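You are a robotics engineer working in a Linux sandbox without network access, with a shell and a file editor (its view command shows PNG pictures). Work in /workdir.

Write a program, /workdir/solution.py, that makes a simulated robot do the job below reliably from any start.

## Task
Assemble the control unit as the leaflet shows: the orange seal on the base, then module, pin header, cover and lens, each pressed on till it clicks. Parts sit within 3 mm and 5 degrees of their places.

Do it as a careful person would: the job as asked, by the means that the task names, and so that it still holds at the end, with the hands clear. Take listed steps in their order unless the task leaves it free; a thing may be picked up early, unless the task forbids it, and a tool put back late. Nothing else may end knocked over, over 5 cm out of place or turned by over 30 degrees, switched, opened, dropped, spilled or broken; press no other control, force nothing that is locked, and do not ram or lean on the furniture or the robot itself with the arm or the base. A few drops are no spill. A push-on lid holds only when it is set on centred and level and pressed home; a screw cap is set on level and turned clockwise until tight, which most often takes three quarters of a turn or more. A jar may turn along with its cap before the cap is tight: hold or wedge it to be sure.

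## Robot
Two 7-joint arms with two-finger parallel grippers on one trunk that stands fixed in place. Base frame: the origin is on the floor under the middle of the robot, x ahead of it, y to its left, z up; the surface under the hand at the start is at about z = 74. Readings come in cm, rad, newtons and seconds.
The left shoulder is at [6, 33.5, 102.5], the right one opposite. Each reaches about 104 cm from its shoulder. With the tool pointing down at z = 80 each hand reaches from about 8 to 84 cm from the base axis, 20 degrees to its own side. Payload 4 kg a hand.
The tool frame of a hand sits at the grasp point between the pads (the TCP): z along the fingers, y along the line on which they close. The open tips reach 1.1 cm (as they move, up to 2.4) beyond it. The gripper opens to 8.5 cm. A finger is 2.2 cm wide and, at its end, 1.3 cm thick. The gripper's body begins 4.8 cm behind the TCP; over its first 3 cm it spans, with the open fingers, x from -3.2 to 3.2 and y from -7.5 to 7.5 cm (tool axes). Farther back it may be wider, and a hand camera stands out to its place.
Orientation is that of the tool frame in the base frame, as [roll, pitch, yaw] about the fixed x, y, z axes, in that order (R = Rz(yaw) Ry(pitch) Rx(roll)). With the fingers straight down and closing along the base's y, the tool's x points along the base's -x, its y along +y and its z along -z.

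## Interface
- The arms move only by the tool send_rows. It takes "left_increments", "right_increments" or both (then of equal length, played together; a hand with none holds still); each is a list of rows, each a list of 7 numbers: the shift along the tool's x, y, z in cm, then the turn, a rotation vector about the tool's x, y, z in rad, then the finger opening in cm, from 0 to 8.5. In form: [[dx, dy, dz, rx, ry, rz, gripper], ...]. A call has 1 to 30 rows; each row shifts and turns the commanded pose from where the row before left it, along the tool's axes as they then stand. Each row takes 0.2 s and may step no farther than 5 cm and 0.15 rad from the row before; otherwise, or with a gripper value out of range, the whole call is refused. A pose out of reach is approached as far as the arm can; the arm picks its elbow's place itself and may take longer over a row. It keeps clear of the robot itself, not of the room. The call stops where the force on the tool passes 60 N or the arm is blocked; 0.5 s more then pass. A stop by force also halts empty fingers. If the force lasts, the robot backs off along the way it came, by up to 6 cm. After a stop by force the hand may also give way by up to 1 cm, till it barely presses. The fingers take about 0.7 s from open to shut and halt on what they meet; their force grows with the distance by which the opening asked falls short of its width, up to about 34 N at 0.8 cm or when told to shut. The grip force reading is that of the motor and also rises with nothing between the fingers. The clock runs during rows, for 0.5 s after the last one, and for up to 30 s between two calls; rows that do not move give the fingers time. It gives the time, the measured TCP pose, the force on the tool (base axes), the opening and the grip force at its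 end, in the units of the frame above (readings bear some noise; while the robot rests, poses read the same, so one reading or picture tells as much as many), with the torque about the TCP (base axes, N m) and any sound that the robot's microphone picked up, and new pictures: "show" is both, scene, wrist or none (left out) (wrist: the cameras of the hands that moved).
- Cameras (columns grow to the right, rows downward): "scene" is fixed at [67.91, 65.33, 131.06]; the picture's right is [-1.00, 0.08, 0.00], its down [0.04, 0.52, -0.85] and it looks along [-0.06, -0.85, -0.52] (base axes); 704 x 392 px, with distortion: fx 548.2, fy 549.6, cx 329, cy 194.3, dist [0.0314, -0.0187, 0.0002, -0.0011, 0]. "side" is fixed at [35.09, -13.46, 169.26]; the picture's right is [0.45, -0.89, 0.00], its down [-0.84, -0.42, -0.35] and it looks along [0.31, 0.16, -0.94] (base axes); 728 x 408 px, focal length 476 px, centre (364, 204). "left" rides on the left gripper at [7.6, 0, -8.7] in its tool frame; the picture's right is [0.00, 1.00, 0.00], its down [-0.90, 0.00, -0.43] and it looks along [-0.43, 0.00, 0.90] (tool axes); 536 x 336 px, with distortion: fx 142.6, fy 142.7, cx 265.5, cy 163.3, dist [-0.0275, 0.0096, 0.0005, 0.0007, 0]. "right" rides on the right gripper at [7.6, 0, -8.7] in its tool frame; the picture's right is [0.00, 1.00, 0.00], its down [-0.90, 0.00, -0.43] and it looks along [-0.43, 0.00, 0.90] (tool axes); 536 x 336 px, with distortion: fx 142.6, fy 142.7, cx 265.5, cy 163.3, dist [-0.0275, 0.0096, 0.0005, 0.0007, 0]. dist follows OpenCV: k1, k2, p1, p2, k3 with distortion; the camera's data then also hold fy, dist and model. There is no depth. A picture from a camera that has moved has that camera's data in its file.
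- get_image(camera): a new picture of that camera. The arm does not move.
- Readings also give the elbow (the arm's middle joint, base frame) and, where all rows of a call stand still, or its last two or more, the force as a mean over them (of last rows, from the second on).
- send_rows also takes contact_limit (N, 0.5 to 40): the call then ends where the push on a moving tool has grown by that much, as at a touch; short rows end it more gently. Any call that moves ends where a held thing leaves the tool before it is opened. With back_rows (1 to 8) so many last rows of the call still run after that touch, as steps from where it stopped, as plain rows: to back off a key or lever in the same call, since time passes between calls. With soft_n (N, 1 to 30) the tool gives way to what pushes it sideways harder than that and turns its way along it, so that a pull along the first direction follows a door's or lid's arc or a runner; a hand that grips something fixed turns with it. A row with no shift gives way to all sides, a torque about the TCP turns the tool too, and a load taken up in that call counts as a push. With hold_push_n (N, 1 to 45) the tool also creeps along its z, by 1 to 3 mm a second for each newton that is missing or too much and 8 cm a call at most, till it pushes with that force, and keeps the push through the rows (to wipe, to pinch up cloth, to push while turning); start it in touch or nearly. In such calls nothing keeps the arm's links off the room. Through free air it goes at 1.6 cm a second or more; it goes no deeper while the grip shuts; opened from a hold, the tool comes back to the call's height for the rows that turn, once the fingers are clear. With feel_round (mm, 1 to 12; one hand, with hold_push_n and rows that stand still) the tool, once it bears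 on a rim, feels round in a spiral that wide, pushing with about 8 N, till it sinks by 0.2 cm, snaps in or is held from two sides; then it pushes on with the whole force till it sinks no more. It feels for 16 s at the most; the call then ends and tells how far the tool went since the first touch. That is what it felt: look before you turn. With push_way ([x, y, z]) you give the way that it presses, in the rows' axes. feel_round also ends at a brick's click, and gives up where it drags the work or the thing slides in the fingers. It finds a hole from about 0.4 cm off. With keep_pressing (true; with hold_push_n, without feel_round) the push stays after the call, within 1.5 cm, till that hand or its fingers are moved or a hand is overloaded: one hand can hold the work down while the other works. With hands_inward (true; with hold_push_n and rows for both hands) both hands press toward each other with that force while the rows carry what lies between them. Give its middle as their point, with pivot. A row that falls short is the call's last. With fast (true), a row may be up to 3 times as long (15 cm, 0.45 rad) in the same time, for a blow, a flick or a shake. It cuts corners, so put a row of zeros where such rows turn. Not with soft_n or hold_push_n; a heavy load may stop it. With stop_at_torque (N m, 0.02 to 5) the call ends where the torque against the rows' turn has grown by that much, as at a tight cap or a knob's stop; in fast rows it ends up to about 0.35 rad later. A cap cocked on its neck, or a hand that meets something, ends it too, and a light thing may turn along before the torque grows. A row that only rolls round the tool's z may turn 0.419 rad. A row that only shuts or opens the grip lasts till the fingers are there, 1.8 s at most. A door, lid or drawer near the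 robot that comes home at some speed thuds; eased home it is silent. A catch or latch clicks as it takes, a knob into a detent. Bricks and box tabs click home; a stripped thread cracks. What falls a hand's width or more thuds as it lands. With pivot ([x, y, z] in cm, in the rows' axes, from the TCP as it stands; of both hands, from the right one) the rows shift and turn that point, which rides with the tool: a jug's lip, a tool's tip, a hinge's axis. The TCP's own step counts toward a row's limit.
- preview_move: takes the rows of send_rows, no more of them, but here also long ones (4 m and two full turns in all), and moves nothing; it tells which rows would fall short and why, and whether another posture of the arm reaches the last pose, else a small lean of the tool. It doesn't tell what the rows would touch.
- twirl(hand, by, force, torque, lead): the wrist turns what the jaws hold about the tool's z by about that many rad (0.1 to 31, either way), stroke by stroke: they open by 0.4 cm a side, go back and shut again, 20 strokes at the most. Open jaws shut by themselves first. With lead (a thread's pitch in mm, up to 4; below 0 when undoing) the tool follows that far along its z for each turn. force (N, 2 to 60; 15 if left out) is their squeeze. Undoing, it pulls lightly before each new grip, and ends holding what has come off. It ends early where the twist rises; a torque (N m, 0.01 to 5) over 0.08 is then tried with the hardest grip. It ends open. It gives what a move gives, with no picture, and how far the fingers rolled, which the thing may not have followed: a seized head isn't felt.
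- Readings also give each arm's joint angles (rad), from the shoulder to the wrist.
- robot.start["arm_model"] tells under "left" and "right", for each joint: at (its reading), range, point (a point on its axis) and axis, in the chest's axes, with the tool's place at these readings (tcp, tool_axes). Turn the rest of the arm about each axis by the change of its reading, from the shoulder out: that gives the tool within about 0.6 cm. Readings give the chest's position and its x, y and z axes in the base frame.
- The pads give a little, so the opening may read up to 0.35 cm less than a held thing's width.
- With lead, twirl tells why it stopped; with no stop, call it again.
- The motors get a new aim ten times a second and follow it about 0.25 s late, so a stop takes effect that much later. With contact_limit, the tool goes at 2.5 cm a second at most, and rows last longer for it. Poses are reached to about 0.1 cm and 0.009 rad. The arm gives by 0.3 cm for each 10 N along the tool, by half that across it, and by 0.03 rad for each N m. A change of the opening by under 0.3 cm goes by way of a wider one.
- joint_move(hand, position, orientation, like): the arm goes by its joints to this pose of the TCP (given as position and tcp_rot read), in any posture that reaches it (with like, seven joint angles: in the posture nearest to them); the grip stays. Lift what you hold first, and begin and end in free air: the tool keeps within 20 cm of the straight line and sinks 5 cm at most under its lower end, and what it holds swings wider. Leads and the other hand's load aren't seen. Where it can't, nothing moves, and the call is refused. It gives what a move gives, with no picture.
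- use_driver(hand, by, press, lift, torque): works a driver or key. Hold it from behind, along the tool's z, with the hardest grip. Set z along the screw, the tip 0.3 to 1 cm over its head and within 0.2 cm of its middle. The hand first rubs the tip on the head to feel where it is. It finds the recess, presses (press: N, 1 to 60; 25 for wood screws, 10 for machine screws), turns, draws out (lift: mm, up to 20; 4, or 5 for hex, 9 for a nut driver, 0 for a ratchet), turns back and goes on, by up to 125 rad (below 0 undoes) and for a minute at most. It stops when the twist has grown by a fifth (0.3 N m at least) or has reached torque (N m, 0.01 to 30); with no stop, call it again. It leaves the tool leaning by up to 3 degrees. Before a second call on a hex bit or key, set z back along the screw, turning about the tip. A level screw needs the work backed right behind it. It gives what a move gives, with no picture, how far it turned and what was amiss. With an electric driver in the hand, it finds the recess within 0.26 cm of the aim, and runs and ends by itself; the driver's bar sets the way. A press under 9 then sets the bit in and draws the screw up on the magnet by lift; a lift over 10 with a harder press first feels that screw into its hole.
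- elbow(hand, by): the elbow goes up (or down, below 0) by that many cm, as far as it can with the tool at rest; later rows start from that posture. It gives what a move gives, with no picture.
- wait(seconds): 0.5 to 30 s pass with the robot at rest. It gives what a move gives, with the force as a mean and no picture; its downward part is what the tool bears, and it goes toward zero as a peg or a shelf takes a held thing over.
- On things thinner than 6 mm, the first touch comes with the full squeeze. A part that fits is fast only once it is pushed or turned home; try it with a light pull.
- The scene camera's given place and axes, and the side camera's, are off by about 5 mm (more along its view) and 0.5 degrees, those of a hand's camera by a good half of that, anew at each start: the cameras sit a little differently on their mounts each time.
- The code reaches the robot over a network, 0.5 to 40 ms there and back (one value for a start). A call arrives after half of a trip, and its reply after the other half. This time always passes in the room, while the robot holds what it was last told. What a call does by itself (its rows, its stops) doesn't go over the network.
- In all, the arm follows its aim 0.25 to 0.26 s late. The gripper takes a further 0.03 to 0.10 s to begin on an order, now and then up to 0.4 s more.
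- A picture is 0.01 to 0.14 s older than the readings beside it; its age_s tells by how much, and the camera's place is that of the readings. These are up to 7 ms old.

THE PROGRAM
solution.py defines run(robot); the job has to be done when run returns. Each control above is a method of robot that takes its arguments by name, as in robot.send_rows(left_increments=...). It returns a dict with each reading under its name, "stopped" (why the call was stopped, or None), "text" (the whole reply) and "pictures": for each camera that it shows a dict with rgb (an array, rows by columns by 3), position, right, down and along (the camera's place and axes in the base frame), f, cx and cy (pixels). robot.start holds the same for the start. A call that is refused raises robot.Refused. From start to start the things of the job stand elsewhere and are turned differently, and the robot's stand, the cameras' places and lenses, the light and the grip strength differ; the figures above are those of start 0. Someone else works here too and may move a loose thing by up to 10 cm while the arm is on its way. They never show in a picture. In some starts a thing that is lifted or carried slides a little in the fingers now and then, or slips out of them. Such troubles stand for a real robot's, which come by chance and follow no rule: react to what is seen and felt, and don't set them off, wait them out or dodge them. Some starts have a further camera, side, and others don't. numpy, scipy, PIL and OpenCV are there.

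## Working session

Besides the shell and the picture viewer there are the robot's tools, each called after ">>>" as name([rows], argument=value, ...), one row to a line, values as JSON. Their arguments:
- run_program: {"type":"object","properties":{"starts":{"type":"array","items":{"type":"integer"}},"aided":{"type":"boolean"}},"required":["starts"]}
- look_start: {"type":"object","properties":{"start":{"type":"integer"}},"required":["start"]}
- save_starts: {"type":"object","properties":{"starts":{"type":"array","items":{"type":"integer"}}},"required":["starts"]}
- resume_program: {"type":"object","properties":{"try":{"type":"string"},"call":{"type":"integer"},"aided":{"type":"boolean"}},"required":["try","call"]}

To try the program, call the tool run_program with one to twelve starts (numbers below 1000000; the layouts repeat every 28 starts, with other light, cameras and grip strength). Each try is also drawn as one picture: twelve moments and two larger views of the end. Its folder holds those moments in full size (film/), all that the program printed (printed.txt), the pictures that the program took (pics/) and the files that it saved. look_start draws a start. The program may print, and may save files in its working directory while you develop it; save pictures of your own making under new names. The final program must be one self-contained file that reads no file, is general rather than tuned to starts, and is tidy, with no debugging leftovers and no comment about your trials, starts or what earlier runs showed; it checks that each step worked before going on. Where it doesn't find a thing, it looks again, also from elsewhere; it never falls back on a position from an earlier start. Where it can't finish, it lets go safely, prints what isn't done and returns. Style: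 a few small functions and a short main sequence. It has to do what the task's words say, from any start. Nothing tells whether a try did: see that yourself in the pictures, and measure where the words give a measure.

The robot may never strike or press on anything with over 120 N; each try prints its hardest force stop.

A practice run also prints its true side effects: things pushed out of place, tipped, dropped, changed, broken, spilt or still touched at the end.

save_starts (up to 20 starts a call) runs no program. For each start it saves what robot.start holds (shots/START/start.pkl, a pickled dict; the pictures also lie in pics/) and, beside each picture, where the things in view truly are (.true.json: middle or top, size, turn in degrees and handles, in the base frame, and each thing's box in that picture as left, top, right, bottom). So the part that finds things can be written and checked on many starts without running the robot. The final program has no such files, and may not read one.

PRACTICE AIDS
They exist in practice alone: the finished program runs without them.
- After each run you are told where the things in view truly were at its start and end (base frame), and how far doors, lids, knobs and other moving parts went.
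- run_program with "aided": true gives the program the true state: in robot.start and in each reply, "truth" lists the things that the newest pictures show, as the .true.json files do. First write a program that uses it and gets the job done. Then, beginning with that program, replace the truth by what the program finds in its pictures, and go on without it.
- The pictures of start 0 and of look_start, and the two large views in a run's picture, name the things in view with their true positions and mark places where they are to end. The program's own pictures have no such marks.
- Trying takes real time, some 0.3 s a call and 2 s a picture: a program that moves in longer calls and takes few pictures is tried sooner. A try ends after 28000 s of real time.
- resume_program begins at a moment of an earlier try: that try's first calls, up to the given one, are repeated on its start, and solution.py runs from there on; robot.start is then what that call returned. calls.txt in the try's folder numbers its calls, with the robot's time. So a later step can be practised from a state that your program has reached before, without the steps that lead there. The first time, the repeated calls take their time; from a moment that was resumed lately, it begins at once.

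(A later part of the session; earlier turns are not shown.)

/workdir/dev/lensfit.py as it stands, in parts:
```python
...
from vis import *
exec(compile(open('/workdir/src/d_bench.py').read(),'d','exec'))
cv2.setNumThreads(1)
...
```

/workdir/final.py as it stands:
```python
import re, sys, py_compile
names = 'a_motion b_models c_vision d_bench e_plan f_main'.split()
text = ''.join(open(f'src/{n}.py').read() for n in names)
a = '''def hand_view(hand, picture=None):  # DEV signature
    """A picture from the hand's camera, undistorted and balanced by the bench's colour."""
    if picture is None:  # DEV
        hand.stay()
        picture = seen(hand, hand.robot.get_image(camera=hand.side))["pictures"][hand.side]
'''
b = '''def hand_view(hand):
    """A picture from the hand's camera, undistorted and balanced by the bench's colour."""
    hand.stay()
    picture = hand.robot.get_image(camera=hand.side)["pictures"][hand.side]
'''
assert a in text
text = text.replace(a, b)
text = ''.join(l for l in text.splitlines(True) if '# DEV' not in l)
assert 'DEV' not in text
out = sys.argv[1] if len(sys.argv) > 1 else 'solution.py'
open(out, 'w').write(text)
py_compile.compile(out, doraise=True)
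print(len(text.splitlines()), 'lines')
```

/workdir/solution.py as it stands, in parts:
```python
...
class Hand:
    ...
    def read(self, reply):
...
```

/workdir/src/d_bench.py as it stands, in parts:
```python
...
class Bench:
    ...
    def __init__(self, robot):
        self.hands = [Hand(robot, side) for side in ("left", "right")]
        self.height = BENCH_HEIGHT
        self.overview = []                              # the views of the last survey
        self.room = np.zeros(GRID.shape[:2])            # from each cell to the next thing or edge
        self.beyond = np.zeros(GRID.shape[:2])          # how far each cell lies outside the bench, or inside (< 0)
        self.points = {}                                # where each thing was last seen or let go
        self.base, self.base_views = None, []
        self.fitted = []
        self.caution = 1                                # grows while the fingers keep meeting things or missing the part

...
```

```bash
cd /workdir; python3 - <<'E'
p='src/d_bench.py'
t=open(p).read()
t=t.replace("# grows while the fingers keep meeting things or missing the part","# grows while the fingers meet things or miss the part")
open(p,'w').write(t)
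E
python3 final.py; awk 'length>120' solution.py | wc -l; grep -n "open(\|DEV\|truth" solution.py; python3 -m pyflakes solution.py 2>&1 | head; cp solution.py old/tidy2.py; sed -n 1,420p solution.py
```

```text
1276 lines
0
python3.13: No module named pyflakes
"""Assemble the control unit: seal, module, pin header, cover and lens onto the base.

Each part is found by fitting a model of it to pictures from the hands' cameras, taken with the grasp that best suits
both where it lies and its seat, and pressed on till it clicks. A part that slips or will not go home is looked for
and taken anew.

Lengths are in cm, angles in rad, and poses are 4 x 4 matrices in the robot's base frame.
"""
import itertools
from contextlib import suppress
from dataclasses import dataclass

import cv2
import numpy as np
from scipy import ndimage
from scipy.spatial.transform import Rotation

# ---------------------------------------------------------------- geometry

UP = np.array([0., 0., 1.])
FINGERS_DOWN = np.diag([1., -1., -1., 1.])


def pose(shift=(0, 0, 0), turn=(0, 0, 0)):
    """A pose from a shift and a rotation vector."""
    matrix = np.eye(4)
    matrix[:3, :3] = Rotation.from_rotvec(turn).as_matrix()
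    matrix[:3, 3] = shift
    return matrix


def apply(matrix, points):
    """Points carried by a pose, or by each of several."""
    return points @ np.swapaxes(matrix[..., :3, :3], -1, -2) + matrix[..., None, :3, 3]


def between(start, goal):
    """The shift and the rotation vector from one pose to another, in the first one's axes."""
    step = np.linalg.inv(start) @ goal
    return step[:3, 3], Rotation.from_matrix(step[:3, :3]).as_rotvec()


def distance(start, goal):
    return np.linalg.norm(goal[:3, 3] - start[:3, 3])


def excess(value, limit):
    return np.maximum(value - limit, 0)


def raised(matrix, by):
    return pose(by * UP) @ matrix


def tool_pose(point, heading, lean=(0, 0, 0)):
    """Fingers down with the camera toward the heading, then leant by a rotation vector."""
    return pose(point, lean) @ pose(turn=heading * UP) @ FINGERS_DOWN


def heading_of(tool):
    return np.arctan2(tool[..., 1, 0] + tool[..., 0, 1], tool[..., 0, 0] - tool[..., 1, 1])


def lean_of(tool):
    upright = tool_pose((0, 0, 0), heading_of(tool))
    return Rotation.from_matrix(tool[:3, :3] @ upright[:3, :3].T).as_rotvec()


# ---------------------------------------------------------------- the hands

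WIDE = 8.5                  # full opening
REACH = 72.8                # from the shoulder to the wrist's centre, with a margin
FOLDED = 35.0               # the same where the elbow gets near its stop
WRIST = 31.0                # from the wrist's centre to the TCP
MID_ROLL = 0.5              # middle of the last joint's useful range
POSTURE = [-.5, .4, 0, 1.75, 0, 1, 2.4]     # about the joint angles at home
STEP, TURN = 4.5, .12       # the most that a row shifts and turns
TOUCH = 4                   # newtons that end a careful move


def fingertip(opening):
    """How far the fingertips reach beyond the TCP."""
    return np.interp(opening, [0, 1, 3, 4, 5.5, 6.5, 7.5, 8.5], [2.39, 2.44, 2.36, 2.25, 2.0, 1.77, 1.46, 1.1])


def hand_outline(closed, opened):
    """Points on the hand, in the tool frame, as its fingers go from one opening to another."""
    body = ((3.2, 7.5, -4.8), (-3.2, 7.5, -4.8), (3.2, 3.5, -4.8), (-3.2, 3.5, -4.8), (10.7, 2.5, -8),
            (10.7, 2.5, -12), (7, 2.5, -8), (-6.2, 2.5, -9), (9.5, 4.5, -15), (-4.5, 4.5, -30))
    finger = ((closed, .35, 0), (closed, 1.1, 0),
              (opened, .7, 0), (opened, 1.6, 0), (opened, 1.8, 1.7), (opened, 3.3, 3.5))
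    points = [(x, side * y, z) for x, y, z in body for side in (-1, 1)]
    for x, side in itertools.product(np.linspace(-1.1, 1.1, 5), (-1, 1)):
        points += [(x, side * (opening / 2 + out), fingertip(opening) - back) for opening, out, back in finger]
    return np.array(points)


class Setback(Exception):
    """A step did not work out."""


class Lost(Exception):
    """A thing is nowhere to be seen, or out of reach."""


class Hand:
    """One arm. Every move is worked out from the measured pose."""

    def __init__(self, robot, side):
        self.robot, self.side = robot, side
        self.sign = 1 if side == "left" else -1
        self.shoulder = np.array([6, 33.5 * self.sign, 102.5])
        self.home = tool_pose((42, 55 * self.sign, 93), -2.0 * self.sign)
        self.mount = np.eye(4)          # correction of the camera's given pose
        self.balance = 1                # correction of its colours
        self.grip = WIDE                # the opening asked for
        self.task = None                # the plan for the part that it holds
        self.clicks = 0                 # those heard, less the pops of parts that came loose again
        self.read(robot.start)

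    def read(self, reply):
        self.reply = reply
        self.tool = pose(reply[f"{self.side}_position"])
        self.tool[:3, :3] = Rotation.from_euler("xyz", reply[f"{self.side}_tcp_rot"]).as_matrix()
        self.opening = reply[f"{self.side}_opening"]
        self.force = np.array(reply[f"{self.side}_ft_force"])
        self.clicks += reply["text"].count("snap") - reply["text"].count("pop")
        _, shoulder, *_, wrist, self.last_joint = reply[f"{self.side}_joint angles"]
        self.flipped = shoulder < -.1 or wrist < -.5        # bent the other way than usual, which limits the reach

    @property
    def holding(self):
        return self.task and self.opening > self.grip + .2

    def stretch(self, tool):
        """The vector from the shoulder to the wrist's centre."""
        return tool[..., :3, 3] - WRIST * tool[..., :3, 2] - self.shoulder

    def bearing(self, tool):
        arm = self.stretch(tool)
        return np.arctan2(arm[..., 1], arm[..., 0])

    def roll(self, tool):
        """About the angle of the last joint, which cannot turn through its stop."""
        near = self.last_joint if tool is self.tool else MID_ROLL
        angle = self.sign * (self.bearing(tool) - heading_of(tool))
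        return near + (angle - near + np.pi) % (2 * np.pi) - np.pi

    def path(self, start, goal, step=STEP, turn=TURN):
        """Poses along a straight line, turning the way that the last joint allows."""
        ends = [np.r_[t[:3, 3], self.bearing(t) - self.sign * self.roll(t), lean_of(t)] for t in (start, goal)]
        change = ends[1] - ends[0]
        count = 1 + int(max(np.linalg.norm(change[:3]) / step, np.linalg.norm(change[3:]) / turn))
        return np.array([tool_pose(v[:3], v[3], v[4:]) for v in np.linspace(*ends, count + 1)])

    def rows(self, waypoints, step, turn):
        legs = [self.path(start, goal, step, turn) for start, goal in itertools.pairwise([self.tool, *waypoints])]
        steps = [np.concatenate(between(a, b)) for leg in legs for a, b in itertools.pairwise(leg)]
        return [[*change.tolist(), float(self.grip)] for change in steps]

    def send(self, rows, **options):
        """Play rows; True if they all ran."""
        for first in range(0, len(rows), 30):
            increments = {f"{self.side}_increments": rows[first:first + 30]}
            self.read(self.robot.send_rows(**increments, show="none", **options))
            if "left the tool" in self.reply["text"]:
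                self.stay(4)
                return False
            if self.task and not self.holding:
                raise Setback(f"the {self.task.part.name} has slipped out of the fingers")
            if self.reply["stopped"] or "out of reach" in self.reply["text"]:
                return False
        return True

    def move(self, *waypoints, step=STEP, **options):
        return self.send(self.rows(waypoints, step, TURN), **options)

    def settle(self, goal):
        """Take out what the arm's friction leaves of the way to the goal."""
        for _ in range(5):
            shift, turn = between(self.tool, goal)
            if np.abs(shift).max() < .04 and np.abs(turn).max() < .006:
                break
            if not self.move(self.tool @ pose(.8 * shift, .8 * turn), contact_limit=TOUCH):
                break

    def stay(self, count=1):
        return self.send([[0, 0, 0, 0, 0, 0, float(self.grip)]] * count)

    def set_grip(self, opening):
        self.grip = np.clip(opening, 0, WIDE)
        self.stay(4)

    def unwind(self, height):
        """Rise to a height, turning the last joint off its stop, and go home by the joints into the usual posture."""
        if self.tool[2, 3] < height:
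            self.move(raised(self.tool, 4), step=2)
            point = (*(.8 * self.tool + .2 * self.home)[:2, 3], height)
            self.move(tool_pose(point, heading_of(self.tool) + self.sign * self.last_joint / 4), step=2)
        if self.tool[2, 3] > height - 8:
            with suppress(self.robot.Refused):
                self.read(self.robot.joint_move(
                    hand=self.side, position=self.home[:3, 3].tolist(), like=POSTURE,
                    orientation=Rotation.from_matrix(self.home[:3, :3]).as_euler("xyz").tolist()))

    def reaches(self, *waypoints):
        """Whether the arm can pass through all these poses."""
        try:
            reply = self.robot.preview_move(**{f"{self.side}_increments": self.rows(waypoints, 25, .7)})
        except self.robot.Refused:
            return False
        return "short" not in reply["text"]

    def facing(self, point, roll, offset):
        """A pose that has a point at an offset in its frame, leant as far as the reach demands."""
        outward = np.r_[(point - self.shoulder)[:2], 0]
        heading = np.arctan2(outward[1], outward[0]) - self.sign * roll
        axis = np.cross(outward, UP) / np.linalg.norm(outward)
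        for lean in np.arange(0, .7, .05):
            tool = tool_pose(point, heading, lean * axis) @ pose(-offset * (1 + .9 * lean * UP))
            if np.linalg.norm(self.stretch(tool)) < REACH - 1:
                break
        return tool

    def strain(self, tools):
        """A cost for poses near the arm's limits, infinite beyond them."""
        arm, roll = self.stretch(tools), self.roll(tools)
        length = np.linalg.norm(arm, axis=-1)
        backward = -np.sum(arm[..., :2] * tools[..., :2, 2], axis=-1) / length
        cost = .25 * (excess(length, REACH - 2.5) + excess(FOLDED + 6, length))
        cost += 3 * excess(np.abs(roll - .4), 2.2) + 10 * excess(backward, .45)
        return np.where((length > FOLDED) & (length < REACH) & (roll > -2.25) & (roll < 3.3), cost, np.inf)


# ---------------------------------------------------------------- the parts

BENCH, LIGHT, DARK, ORANGE, GREEN, BLUE, RED = range(7)
COLOURS = np.array([[112, 138, 160], [135, 145, 152], [50, 56, 65], [160, 90, 58],
                    [45, 100, 70], [39, 59, 110], [125, 45, 52]], np.float32)


def box(x0, x1, y1, y0=None):
    y0 = -y1 if y0 is None else y0
    return np.array([[x0, y0], [x1, y0], [x1, y1], [x0, y1]])


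def disc(x, radius):
    angles = np.arange(12) * np.pi / 6
    return radius * np.c_[np.cos(angles), np.sin(angles)] + (x, 0)


def solid(colour, z0, z1, outline, holes=(), top=None):
    """The faces of an upright prism in drawing order, each as (colour, z0, z1, contours)."""
    def ring(points, z):
        return np.c_[points, np.full(len(points), z)]

    def walls(lower, upper):
        lower, upper = ring(lower, z0), ring(upper, z1)
        return [[np.array([lower[i - 1], lower[i], upper[i], upper[i - 1]])] for i in range(len(lower))]

    top = outline if top is None else top
    faces = [[ring(contour, z1) for contour in (top, *holes)]]
    if z1 > z0:
        inside = [wall for hole in holes for wall in walls(hole[::-1], hole[::-1])]
        faces = inside + walls(outline, top) + faces + [[ring(contour, z0) for contour in (outline[::-1], *holes)]]
    return [(colour, z0, z1, contours) for contours in faces]


def marking(colour, z, outline, holes=()):
    """A single face, seen from the side from which its outline runs anticlockwise."""
    return solid(colour, z, z, outline, holes)


def shifted(model, shift):
    return [(colour, z0 + shift[2], z1 + shift[2], [contour + shift for contour in contours])
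            for colour, z0, z1, contours in model]


def corners(model):
    return np.concatenate([face[3][0] for face in model])


# The parts' shapes, each standing upright on its origin with its long side along x.
BASE = [*solid(LIGHT, 0, .46, box(-6.19, 6.19, 2.9)),
        *marking(DARK, .46, disc(-5.31, .31)), *marking(DARK, .46, disc(5.31, .31)),
        *solid(LIGHT, .46, .84, box(-3.86, 3.86, 2.36)), *solid(LIGHT, .84, .96, box(-3.86, 3.86, 2.36)),
        *solid(DARK, .96, 1.5, box(-3.7, 3.7, 2.2), [box(-.58, .6, 1.18), box(2.23, 3.17, .97)]),
        *marking(LIGHT, 1.5, box(-3.56, 1.17, 1.66), [box(-3.44, 1.05, 1.54)])]
SEAL = solid(ORANGE, 0, .4, box(-4.4, 4.4, 2.9), [box(-3.9, 3.9, 2.4)])
MODULE = [*solid(DARK, 0, .42, box(.7, 1.7, 1.1)), *solid(GREEN, .42, 1.37, box(-2.27, 2.27, 1.57)),
          *solid(DARK, 1.37, 1.5, box(.55, 1.1, .4, -.25)), *solid(GREEN, 1.37, 1.76, box(-1.98, .28, 1.09)),
          *marking(LIGHT, 1.76, box(-1.98, .28, 1.09), [box(-1.83, .13, .94)]),
          *marking(GREEN, 1.76, box(-1.58, -.17, .66, .09)), *marking(GREEN, 1.76, box(-1.08, -.67, -.2, -.7)),
          *solid(LIGHT, 1.37, 1.82, box(1.26, 2.07, 1.08)), *marking(DARK, 1.82, box(1.44, 1.89, .9))]
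HEADER = [*solid(DARK, 0, .42, box(-.39, .39, .9)), *solid(BLUE, .42, 2.4, box(-.68, .68, 1.38)),
          *solid(BLUE, 2.4, 2.98, box(-.68, .68, 1.38)), *solid(BLUE, 2.98, 3.56, box(-.57, .57, 1.27)),
          *marking(BLUE, 3.56, box(-.42, .42, 1.13))]
COVER = [*solid(LIGHT, 0, 2.67, box(-4.26, 4.26, 2.76), [box(-3.98, 3.98, 2.48)]),
         *marking(LIGHT, 2.4, box(-3.98, 3.98, 2.48)[::-1], [box(1.97, 3.44, 1.43), box(-1.82, -1.22, .3)]),
         *marking(LIGHT, 2.67, box(-4.26, 4.26, 2.76)), *marking(DARK, 2.67, box(1.97, 3.44, 1.43)),
         *marking(LIGHT, 2.67, box(-3.48, .89, -1.75, -2.06)),
         *solid(LIGHT, 2.67, 2.95, disc(-1.52, .79)), *marking(DARK, 2.95, disc(-1.52, .33))]
LENS = [*solid(RED, 0, .58, disc(0, .29)), *solid(RED, .58, 1.2, disc(0, .66)),
        *solid(RED, 1.2, 1.6, disc(0, .66), top=disc(0, .3))]


@dataclass
class Grip:
    """Two opposite faces of a part by which it can be held."""
    frame: np.ndarray       # in the part's, with x along the faces and y along the line on which the fingers close
    width: float
    length: float
    heights: tuple          # lower and upper edge of the faces
    floors: tuple = ()      # (half width, height) of what the fingertips must stay above at the seat, if fit for that

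    @property
    def overturn(self):
        """The half turn about the closing line that leaves the faces where they are."""
        middle = self.frame @ pose(np.mean(self.heights) * UP)
        return middle @ pose(turn=(0, np.pi, 0)) @ np.linalg.inv(middle)


@dataclass
class Part:
    name: str
    model: list
    symmetry: int = 1       # how many headings look and fit alike
    turns: tuple = ((0, 0, 0),)     # the ways it may lie, the usual one first
    tilt: float = .3        # how far it may lean when it lies the usual way
    seat: tuple = (0, 0, 0)         # its place in the base's frame
    entry: float = 0        # height above the seat at which it first meets the unit
    grips: tuple = ()
    clicks: bool = True
    tumble: float = np.pi           # how far it can be tilted before it looks as it did before
    two_faced: bool = False         # whether it looks the same from above when it stands upside down

    def alike(self, place):
        return np.array([place @ pose(turn=2 * np.pi * k / self.symmetry * UP) for k in range(self.symmetry)])


QUARTER = np.pi / 2
OVERTURNED = (np.pi, 0, 0)
BY_SIDES, BY_ENDS = pose(), pose(turn=QUARTER * UP)
BY_TOP_AND_FOOT = pose(turn=-QUARTER * UP) @ pose(turn=(QUARTER, 0, 0))
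HOUSING = Part("base", BASE, tilt=.002)
PARTS = (
    Part("seal", SEAL, 2, seat=(0, 0, .46), entry=1.05, clicks=False, tumble=QUARTER,
         grips=(Grip(BY_SIDES, 5.8, 8.8, (0, .4), ((1.1, -.24),)),
                Grip(BY_SIDES @ pose((0, 2.65, 0)), .5, 5.4, (0, .4)),
                Grip(BY_ENDS @ pose((0, 4.15, 0)), .5, 2.4, (0, .4)))),
    Part("module", MODULE, 1, ((0, -.14, 0), (QUARTER, 0, 0), (-QUARTER, 0, 0), OVERTURNED), .3, (-1.19, 0, 1.08), .45,
         (Grip(BY_SIDES, 3.2, 4.6, (.42, 1.35), ((1.1, .55),)), Grip(BY_ENDS, 4.6, 3.2, (.42, 1.35), ((1.1, .55),)))),
    Part("header", HEADER, 2, ((0, 0, 0), (0, QUARTER, 0), (QUARTER, 0, 0), OVERTURNED), .02, (2.7, 0, 1.08), .45,
         (Grip(BY_SIDES, 2.8, 1.4, (.42, 3), ((1.1, 1),)), Grip(BY_ENDS, 1.4, 2.8, (.42, 3), ((1.1, 1.95),)),
          Grip(pose(1.78 * UP) @ BY_TOP_AND_FOOT, 3.55, 1.8, (-.4, .4)))),
    Part("cover", COVER, 1, ((0, 0, 0), (0, 1, 0), (0, -1, 0), OVERTURNED), .3, (0, 0, .88), 3.8,
         (Grip(BY_SIDES, 5.5, 8.5, (0, 2.67), ((1.1, .6),)),)),
    Part("lens", LENS, 12, ((0, 0, 0), (0, QUARTER, 0)), .02, (-1.53, 0, 3.27), .6, two_faced=True,
         grips=(Grip(BY_SIDES, 1.34, .2, (.58, 1.25), ((.42, .66), (1.1, .4))),
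                Grip(pose(.85 * UP) @ BY_TOP_AND_FOOT, 1.7, .5, (-.5, .3)))))


# ---------------------------------------------------------------- seeing

SOFT = 0.8                  # the pictures' blur, in pixels
TRUST = 0.02                # how much a face's listed colour counts against the one seen
OUTLIER = 12                # the difference in colour from which a pixel counts less
MOUNT_DOUBT = np.array([.3, .3, .3, .006, .006, .006])      # how far a hand's camera may be shifted and turned
BENCH_HEIGHT = 74.0         # about; a touch tells more
FINE = 4                    # subpixels per pixel when a part is drawn


def blur(image, sigma):
    return cv2.GaussianBlur(image, (2 * int(2.5 * sigma + .5) + 1,) * 2, sigma)


def classify(rgb):
    """The colour class of each pixel of a balanced picture."""
    red, green, blue = np.moveaxis(blur(rgb, 0.6), -1, 0)
    total = red + green + blue + 1
    warmth, tint = (red - blue) / total, (green - (red + blue) / 2) / total
    return np.select([total < 90, tint > .035, (warmth > -.03) & (tint < -.28 * (warmth + .12) - .005), warmth > .02,
                      (warmth < -.17) & (tint < -.03), total < np.where(warmth < -.1, 190, 240), warmth < -.09],
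                     [DARK, GREEN, RED, ORANGE, BLUE, DARK, BENCH], LIGHT)


class View:
    """A pinhole camera with, for each colour, how much each pixel speaks for it (1) or against it (-1)."""

    def __init__(self, given, lens, hand=None):
        self.given, self.lens, self.hand = given, lens, hand
        self.rgb = self.hidden = self.evidence = None

    @property
    def camera(self):
        return self.given @ self.hand.mount if self.hand else self.given

    def project(self, points):
        local = apply(np.linalg.inv(self.camera), points) @ self.lens.T
        return local[..., :2] / np.maximum(local[..., 2:], 1e-3)

    def sample(self, image, points):
        """The image's values at points in space, NaN where these are out of sight."""
        column, row = np.moveaxis(np.clip(np.rint(self.project(points)), -1, 1e4).astype(int), -1, 0)
        inside = (column >= 0) & (column < image.shape[1]) & (row >= 0) & (row < image.shape[0])
        row, column = row * inside, column * inside
        values = image[row, column].astype(np.float32)
        values[~inside | self.hidden[row, column]] = np.nan
        return values


def behind_gripper(view):
    """The pixels whose rays meet the fingers, the gripper's body or what it holds."""
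    camera = np.linalg.inv(view.hand.tool) @ view.camera
    rows, columns = np.indices(view.rgb.shape[:2])
    rays = np.dstack([columns, rows, np.ones_like(rows)]) @ (camera[:3, :3] @ np.linalg.inv(view.lens)).T
    _, y, z = np.moveaxis(camera[:3, 3] + rays * ((1.2 - camera[0, 3]) / np.minimum(rays[..., :1], -1e-6)), -1, 0)
    return (z < -4.3) | ((z < 1.6) & (np.abs(y) > 2.9)) if view.hand.grip == WIDE else z < 5
```

>>> run_program(starts=[3000,3001,3002,3003,3004,3005,3006,3007,3008,3009,3010,3011])

```text
start 3000: the program ran to its end; ended at 1076 s after 683 calls; force stops 0; side effects: none; picture: runs/035_start3000/film.png
truly, at the start (base frame, cm): housing base middle [71.0, -6.4, 74.7], turned -118.0 degrees; frame seal middle [57.7, 26.0, 74.2], turned -121.0 degrees; driver module middle [72.2, 5.0, 75.3], turned -10.0 degrees; pin header middle [58.2, -1.5, 75.8], turned 111.0 degrees; housing cover middle [54.5, -28.5, 75.5], turned -47.0 degrees; signal lens middle [57.8, -17.1, 74.8], turned -1.0 degrees; seal rest middle [56.5, 8.0, 74.5], turned -90.0 degrees; header stand middle [68.5, 9.0, 74.6], turned -90.0 degrees; lens stand middle [69.5, -29.0, 74.6], turned -90.0 degrees
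truly, at the end (base frame, cm): housing base middle [71.5, -6.3, 74.7], turned -118.0 degrees; frame seal middle [71.5, -6.2, 74.7], turned -118.0 degrees; driver module middle [72.1, -5.2, 76.0], turned -118.0 degrees; pin header middle [70.2, -8.7, 76.8], turned -118.0 degrees; housing cover middle [71.5, -6.3, 76.4], turned -118.0 degrees; signal lens middle [72.2, -5.0, 78.2], turned 14.0 degrees; lens stand middle [69.5, -29.0, 74.6], turned -90.0 degrees
Trying again: the seal has slipped out of the fingers.
Trying again: the seal has slipped out of the fingers.
Trying again: the module has slipped out of the fingers.
The control unit is assembled.

start 3001: the program ran to its end; ended at 675 s after 422 calls; force stops 0; side effects: none; picture: runs/035_start3001/film.png
truly, at the start (base frame, cm): housing base middle [49.5, -6.7, 74.7], turned -93.0 degrees; frame seal middle [65.2, 20.4, 74.9], turned 131.0 degrees; driver module middle [64.3, -0.2, 74.8], turned 85.0 degrees; pin header middle [73.3, -5.2, 75.8], turned 83.0 degrees; housing cover middle [55.4, -29.9, 75.5], turned -94.0 degrees; signal lens middle [59.7, -1.7, 74.8], turned 159.0 degrees; lens stand middle [69.5, -19.0, 74.6], turned -90.0 degrees; seal rest middle [56.5, 18.0, 74.5], turned -90.0 degrees; header stand middle [71.0, 16.5, 74.6], turned -81.0 degrees
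truly, at the end (base frame, cm): housing base middle [49.7, -6.7, 74.7], turned -94.0 degrees; frame seal middle [49.7, -6.7, 74.7], turned 86.0 degrees; driver module middle [49.8, -5.5, 76.0], turned -94.0 degrees; pin header middle [49.5, -9.4, 76.8], turned 86.0 degrees; housing cover middle [49.7, -6.7, 76.4], turned -94.0 degrees; signal lens middle [49.8, -5.2, 78.2], turned 16.0 degrees; seal rest middle [56.5, 18.0, 74.5], turned -90.0 degrees
Trying again: the lens has slipped out of the fingers.
The control unit is assembled.

start 3002: the program ran to its end; ended at 478 s after 309 calls; force stops 0; side effects: none; picture: runs/035_start3002/film.png
truly, at the start (base frame, cm): housing base middle [57.9, -5.2, 74.7], turned 177.0 degrees; frame seal middle [58.7, 23.6, 74.2], turned 163.0 degrees; driver module middle [49.3, 11.3, 74.8], turned 91.0 degrees; pin header middle [67.7, -13.2, 75.8], turned -87.0 degrees; housing cover middle [75.3, -4.2, 75.5], turned -133.0 degrees; signal lens middle [54.0, -16.3, 74.8], turned -62.0 degrees; seal rest middle [56.5, 13.0, 74.5], turned -90.0 degrees; lens stand middle [69.5, -24.0, 74.6], turned -90.0 degrees; header stand middle [68.5, 14.0, 74.6], turned -90.0 degrees
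truly, at the end (base frame, cm): housing base middle [57.6, -4.9, 74.7], turned 176.0 degrees; frame seal middle [57.7, -5.0, 74.7], turned -4.0 degrees; driver module middle [58.8, -5.0, 76.0], turned 177.0 degrees; pin header middle [54.9, -4.8, 76.8], turned -3.0 degrees; housing cover middle [57.6, -4.9, 76.4], turned 177.0 degrees; signal lens middle [59.1, -5.0, 78.2], turned 98.0 degrees
The control unit is assembled.

start 3003: the program ran to its end; ended at 354 s after 184 calls; force stops 0; side effects: none; picture: runs/035_start3003/film.png
truly, at the start (base frame, cm): housing base middle [54.6, 8.3, 74.7], turned -11.0 degrees; frame seal middle [69.1, 2.8, 74.2], turned -127.0 degrees; driver module middle [49.3, 18.9, 74.8], turned -135.0 degrees; pin header middle [61.4, -6.9, 75.8], turned 123.0 degrees; housing cover middle [51.4, -18.8, 75.5], turned 37.0 degrees; signal lens middle [59.6, -1.1, 74.8], turned 87.0 degrees; seal rest middle [56.5, 18.0, 74.5], turned -90.0 degrees; header stand middle [68.5, 19.0, 74.6], turned -90.0 degrees; lens stand middle [69.5, -19.0, 74.6], turned -90.0 degrees
truly, at the end (base frame, cm): housing base middle [54.6, 8.3, 74.7], turned -11.0 degrees; frame seal middle [69.1, 2.8, 74.2], turned -127.0 degrees; driver module middle [49.3, 18.9, 74.8], turned -135.0 degrees; pin header middle [61.4, -6.9, 75.8], turned 123.0 degrees; housing cover middle [51.4, -18.8, 75.5], turned 37.0 degrees; signal lens middle [59.6, -1.1, 74.8], turned 87.0 degrees; seal rest middle [56.5, 18.0, 74.5], turned -90.0 degrees
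Stopping: the base is not to be seen.
Not fitted: seal, module, header, cover, lens.

start 3004: the program ran to its end; ended at 517 s after 327 calls; force stops 0; side effects: none; picture: runs/035_start3004/film.png
truly, at the start (base frame, cm): housing base middle [58.6, -24.5, 74.7], turned 10.0 degrees; frame seal middle [60.3, 13.6, 75.1], turned -36.0 degrees; driver module middle [61.3, 28.8, 74.8], turned -139.0 degrees; pin header middle [60.9, -7.8, 75.8], turned -112.0 degrees; housing cover middle [67.5, -5.4, 75.5], turned -99.0 degrees; signal lens middle [74.2, -3.9, 74.8], turned 152.0 degrees; seal rest middle [56.6, 14.5, 74.5], turned -92.0 degrees; header stand middle [73.5, 14.0, 74.6], turned -90.0 degrees; lens stand middle [74.5, -24.0, 74.6], turned -90.0 degrees
truly, at the end (base frame, cm): housing base middle [58.9, -23.9, 74.7], turned 11.0 degrees; frame seal middle [58.9, -23.9, 74.7], turned 11.0 degrees; driver module middle [57.7, -24.1, 76.0], turned 11.0 degrees; pin header middle [61.5, -23.3, 76.8], turned -169.0 degrees; housing cover middle [58.9, -23.9, 76.4], turned 11.0 degrees; signal lens middle [57.4, -24.1, 78.2], turned 74.0 degrees
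The control unit is assembled.

start 3005: the program ran to its end; ended at 927 s after 591 calls; force stops 0; side effects: none; picture: runs/035_start3005/film.png
truly, at the start (base frame, cm): housing base middle [52.9, 10.5, 74.7], turned -59.0 degrees; frame seal middle [53.1, 24.8, 74.2], turned -80.0 degrees; driver module middle [64.6, 7.3, 74.8], turned 107.0 degrees; pin header middle [72.9, 40.8, 75.8], turned 112.0 degrees; housing cover middle [77.9, 1.8, 75.5], turned 17.0 degrees; signal lens middle [56.7, -3.8, 74.8], turned -3.0 degrees; lens stand middle [74.5, -9.0, 74.6], turned -90.0 degrees; seal rest middle [61.5, 28.0, 74.5], turned -90.0 degrees; header stand middle [73.5, 29.0, 74.6], turned -90.0 degrees
truly, at the end (base frame, cm): housing base middle [53.0, 10.4, 74.7], turned -58.0 degrees; frame seal middle [53.0, 10.4, 74.7], turned -57.0 degrees; driver module middle [52.3, 11.4, 76.0], turned -57.0 degrees; pin header middle [54.4, 8.1, 76.8], turned 123.0 degrees; housing cover middle [53.0, 10.4, 76.4], turned -58.0 degrees; signal lens middle [52.2, 11.7, 78.2], turned -133.0 degrees; seal rest middle [61.5, 28.0, 74.5], turned -90.0 degrees; brass stem middle [73.5, -80.5, 77.3], turned -90.0 degrees; header stand middle [73.5, 29.0, 74.6], turned -90.0 degrees
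Trying again: the lens has slipped out of the fingers.
Trying again: the lens has slipped out of the fingers.
The control unit is assembled.

start 3006: the program ran to its end; ended at 434 s after 302 calls; force stops 0; side effects: none; picture: runs/035_start3006/film.png
truly, at the start (base frame, cm): housing base middle [66.5, -1.0, 74.7], turned 166.0 degrees; frame seal middle [53.0, -8.9, 74.2], turned -48.0 degrees; driver module middle [61.7, 28.5, 74.8], turned -174.0 degrees; pin header middle [58.9, 21.3, 75.8], turned 171.0 degrees; housing cover middle [55.8, -24.2, 75.5], turned 168.0 degrees; signal lens middle [61.8, -35.7, 74.8], turned 137.0 degrees; seal rest middle [56.5, 13.0, 74.5], turned -90.0 degrees; header stand middle [68.5, 14.0, 74.6], turned -90.0 degrees; lens stand middle [69.5, -24.0, 74.6], turned -90.0 degrees
truly, at the end (base frame, cm): housing base middle [66.5, -1.0, 74.7], turned 165.0 degrees; frame seal middle [66.5, -1.0, 74.7], turned -14.0 degrees; driver module middle [67.7, -1.3, 76.0], turned 165.0 degrees; pin header middle [63.9, -0.3, 76.8], turned 166.0 degrees; housing cover middle [66.5, -1.0, 76.4], turned 166.0 degrees; signal lens middle [68.0, -1.4, 78.2], turned -75.0 degrees
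The control unit is assembled.

start 3007: the program ran to its end; ended at 1102 s after 764 calls; force stops 0; side effects: none; picture: runs/035_start3007/film.png
truly, at the start (base frame, cm): housing base middle [61.0, 3.6, 74.7], turned -174.0 degrees; frame seal middle [47.7, 7.1, 74.2], turned 118.0 degrees; driver module middle [46.8, 29.6, 74.8], turned -44.0 degrees; pin header middle [69.2, 39.5, 75.8], turned -53.0 degrees; housing cover middle [59.3, -7.0, 75.5], turned 95.0 degrees; signal lens middle [64.1, 15.5, 74.8], turned -63.0 degrees; lens stand middle [69.5, -9.0, 74.6], turned -90.0 degrees; seal rest middle [56.5, 28.0, 74.5], turned -90.0 degrees; header stand middle [68.5, 29.0, 74.6], turned -90.0 degrees
truly, at the end (base frame, cm): housing base middle [61.5, 3.7, 74.7], turned -173.0 degrees; frame seal middle [61.5, 3.6, 74.7], turned 7.0 degrees; driver module middle [62.7, 3.8, 76.0], turned -172.0 degrees; pin header middle [58.8, 3.3, 76.8], turned 8.0 degrees; housing cover middle [61.5, 3.7, 76.4], turned -173.0 degrees; signal lens middle [63.0, 3.9, 78.2], turned -94.0 degrees; seal rest middle [56.5, 28.0, 74.5], turned -90.0 degrees; brass stem middle [68.5, -80.5, 77.3], turned -90.0 degrees; header stand middle [68.5, 29.0, 74.6], turned -90.0 degrees; brass stem middle [68.5, -85.5, 77.3], turned -90.0 degrees; stem stand middle [65.5, -88.0, 74.9], turned -90.0 degrees
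Trying again: the seal has slipped out of the fingers.
Trying again: the fingers missed the seal.
Trying again: the lens has slipped out of the fingers.
Trying again: something is in the way to the lens.
Trying again: something is in the way to the lens.
The control unit is assembled.

start 3008: the program ran to its end; ended at 762 s after 489 calls; force stops 0; side effects: none; picture: runs/035_start3008/film.png
truly, at the start (base frame, cm): housing base middle [65.7, -7.7, 74.7], turned 5.0 degrees; frame seal middle [62.3, -17.2, 74.2], turned -157.0 degrees; driver module middle [72.1, 12.0, 75.4], turned 32.0 degrees; pin header middle [76.2, 0.1, 75.8], turned -173.0 degrees; housing cover middle [51.0, -2.4, 75.5], turned -140.0 degrees; signal lens middle [62.7, -34.9, 74.8], turned -161.0 degrees; seal rest middle [56.5, 8.0, 74.5], turned -90.0 degrees; lens stand middle [69.5, -29.0, 74.6], turned -90.0 degrees; header stand middle [68.9, 12.3, 74.6], turned -109.0 degrees
truly, at the end (base frame, cm): housing base middle [66.1, -8.1, 74.7], turned 4.0 degrees; frame seal middle [66.0, -8.1, 74.7], turned -176.0 degrees; driver module middle [64.9, -8.2, 76.0], turned 3.0 degrees; pin header middle [68.8, -8.0, 76.8], turned -176.0 degrees; housing cover middle [66.1, -8.1, 76.4], turned 4.0 degrees; signal lens middle [64.6, -8.2, 78.2], turned -158.0 degrees; lens stand middle [69.5, -29.0, 74.6], turned -90.0 degrees
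Trying again: the module has slipped out of the fingers.
The control unit is assembled.

start 3009: the program ran to its end; ended at 640 s after 418 calls; force stops 0; side effects: none; picture: runs/035_start3009/film.png
truly, at the start (base frame, cm): housing base middle [57.6, -7.2, 74.7], turned 12.0 degrees; frame seal middle [52.7, -21.2, 74.2], turned 76.0 degrees; driver module middle [70.3, 23.1, 74.8], turned -179.0 degrees; pin header middle [70.0, 1.6, 74.7], turned 93.0 degrees; housing cover middle [60.5, -34.7, 75.5], turned -140.0 degrees; signal lens middle [50.8, 5.8, 74.8], turned -143.0 degrees; seal rest middle [51.5, 13.0, 74.5], turned -90.0 degrees; header stand middle [68.3, 11.2, 74.6], turned -84.0 degrees; lens stand middle [64.5, -24.0, 74.6], turned -90.0 degrees
truly, at the end (base frame, cm): housing base middle [56.9, -7.2, 74.7], turned 13.0 degrees; frame seal middle [57.0, -7.1, 74.7], turned 12.0 degrees; driver module middle [55.8, -7.4, 76.0], turned 13.0 degrees; pin header middle [59.6, -6.6, 76.8], turned -167.0 degrees; housing cover middle [56.9, -7.2, 76.4], turned 12.0 degrees; signal lens middle [55.5, -7.5, 78.2], turned 128.0 degrees; lens stand middle [64.5, -24.0, 74.6], turned -90.0 degrees
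Trying again: the lens is no longer where it was.
The control unit is assembled.

start 3010: the program ran to its end; ended at 525 s after 352 calls; force stops 0; side effects: none; picture: runs/035_start3010/film.png
truly, at the start (base frame, cm): housing base middle [63.0, -12.4, 74.7], turned 151.0 degrees; frame seal middle [60.5, 22.9, 74.2], turned -171.0 degrees; driver module middle [74.3, -13.9, 74.8], turned -116.0 degrees; pin header middle [48.4, -0.1, 75.8], turned -25.0 degrees; housing cover middle [58.1, -32.2, 75.5], turned -143.0 degrees; signal lens middle [57.5, -25.1, 74.8], turned 19.0 degrees; seal rest middle [56.5, 13.0, 74.5], turned -90.0 degrees; header stand middle [68.5, 14.0, 74.6], turned -90.0 degrees; lens stand middle [69.5, -24.0, 74.6], turned -90.0 degrees
truly, at the end (base frame, cm): housing base middle [63.2, -12.3, 74.7], turned 151.0 degrees; frame seal middle [63.1, -12.4, 74.7], turned 151.0 degrees; driver module middle [64.2, -12.9, 76.0], turned 151.0 degrees; pin header middle [60.8, -11.0, 76.8], turned -29.0 degrees; housing cover middle [63.2, -12.3, 76.4], turned 151.0 degrees; signal lens middle [64.5, -13.1, 78.2], turned 163.0 degrees
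The control unit is assembled.

start 3011: the program ran to its end; ended at 460 s after 305 calls; force stops 0; side effects: none; picture: runs/035_start3011/film.png
truly, at the start (base frame, cm): housing base middle [57.3, -5.2, 74.7], turned 135.0 degrees; frame seal middle [48.6, 18.2, 74.2], turned -151.0 degrees; driver module middle [69.7, 19.8, 75.3], turned -13.0 degrees; pin header middle [60.2, 30.6, 75.8], turned -127.0 degrees; housing cover middle [60.5, 10.9, 75.5], turned -123.0 degrees; signal lens middle [57.3, -15.2, 74.8], turned 164.0 degrees; seal rest middle [56.5, 23.0, 74.5], turned -90.0 degrees; lens stand middle [69.5, -14.0, 74.6], turned -90.0 degrees; header stand middle [72.7, 19.3, 74.6], turned -95.0 degrees
truly, at the end (base frame, cm): housing base middle [57.0, -5.2, 74.7], turned 136.0 degrees; frame seal middle [57.0, -5.2, 74.7], turned 135.0 degrees; driver module middle [57.9, -6.1, 76.0], turned 136.0 degrees; pin header middle [55.1, -3.3, 76.8], turned 135.0 degrees; housing cover middle [57.0, -5.2, 76.4], turned 136.0 degrees; signal lens middle [58.1, -6.3, 78.2], turned -60.0 degrees; seal rest middle [56.5, 23.0, 74.5], turned -90.0 degrees; brass stem middle [68.5, -85.5, 77.3], turned -90.0 degrees
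The control unit is assembled.
```

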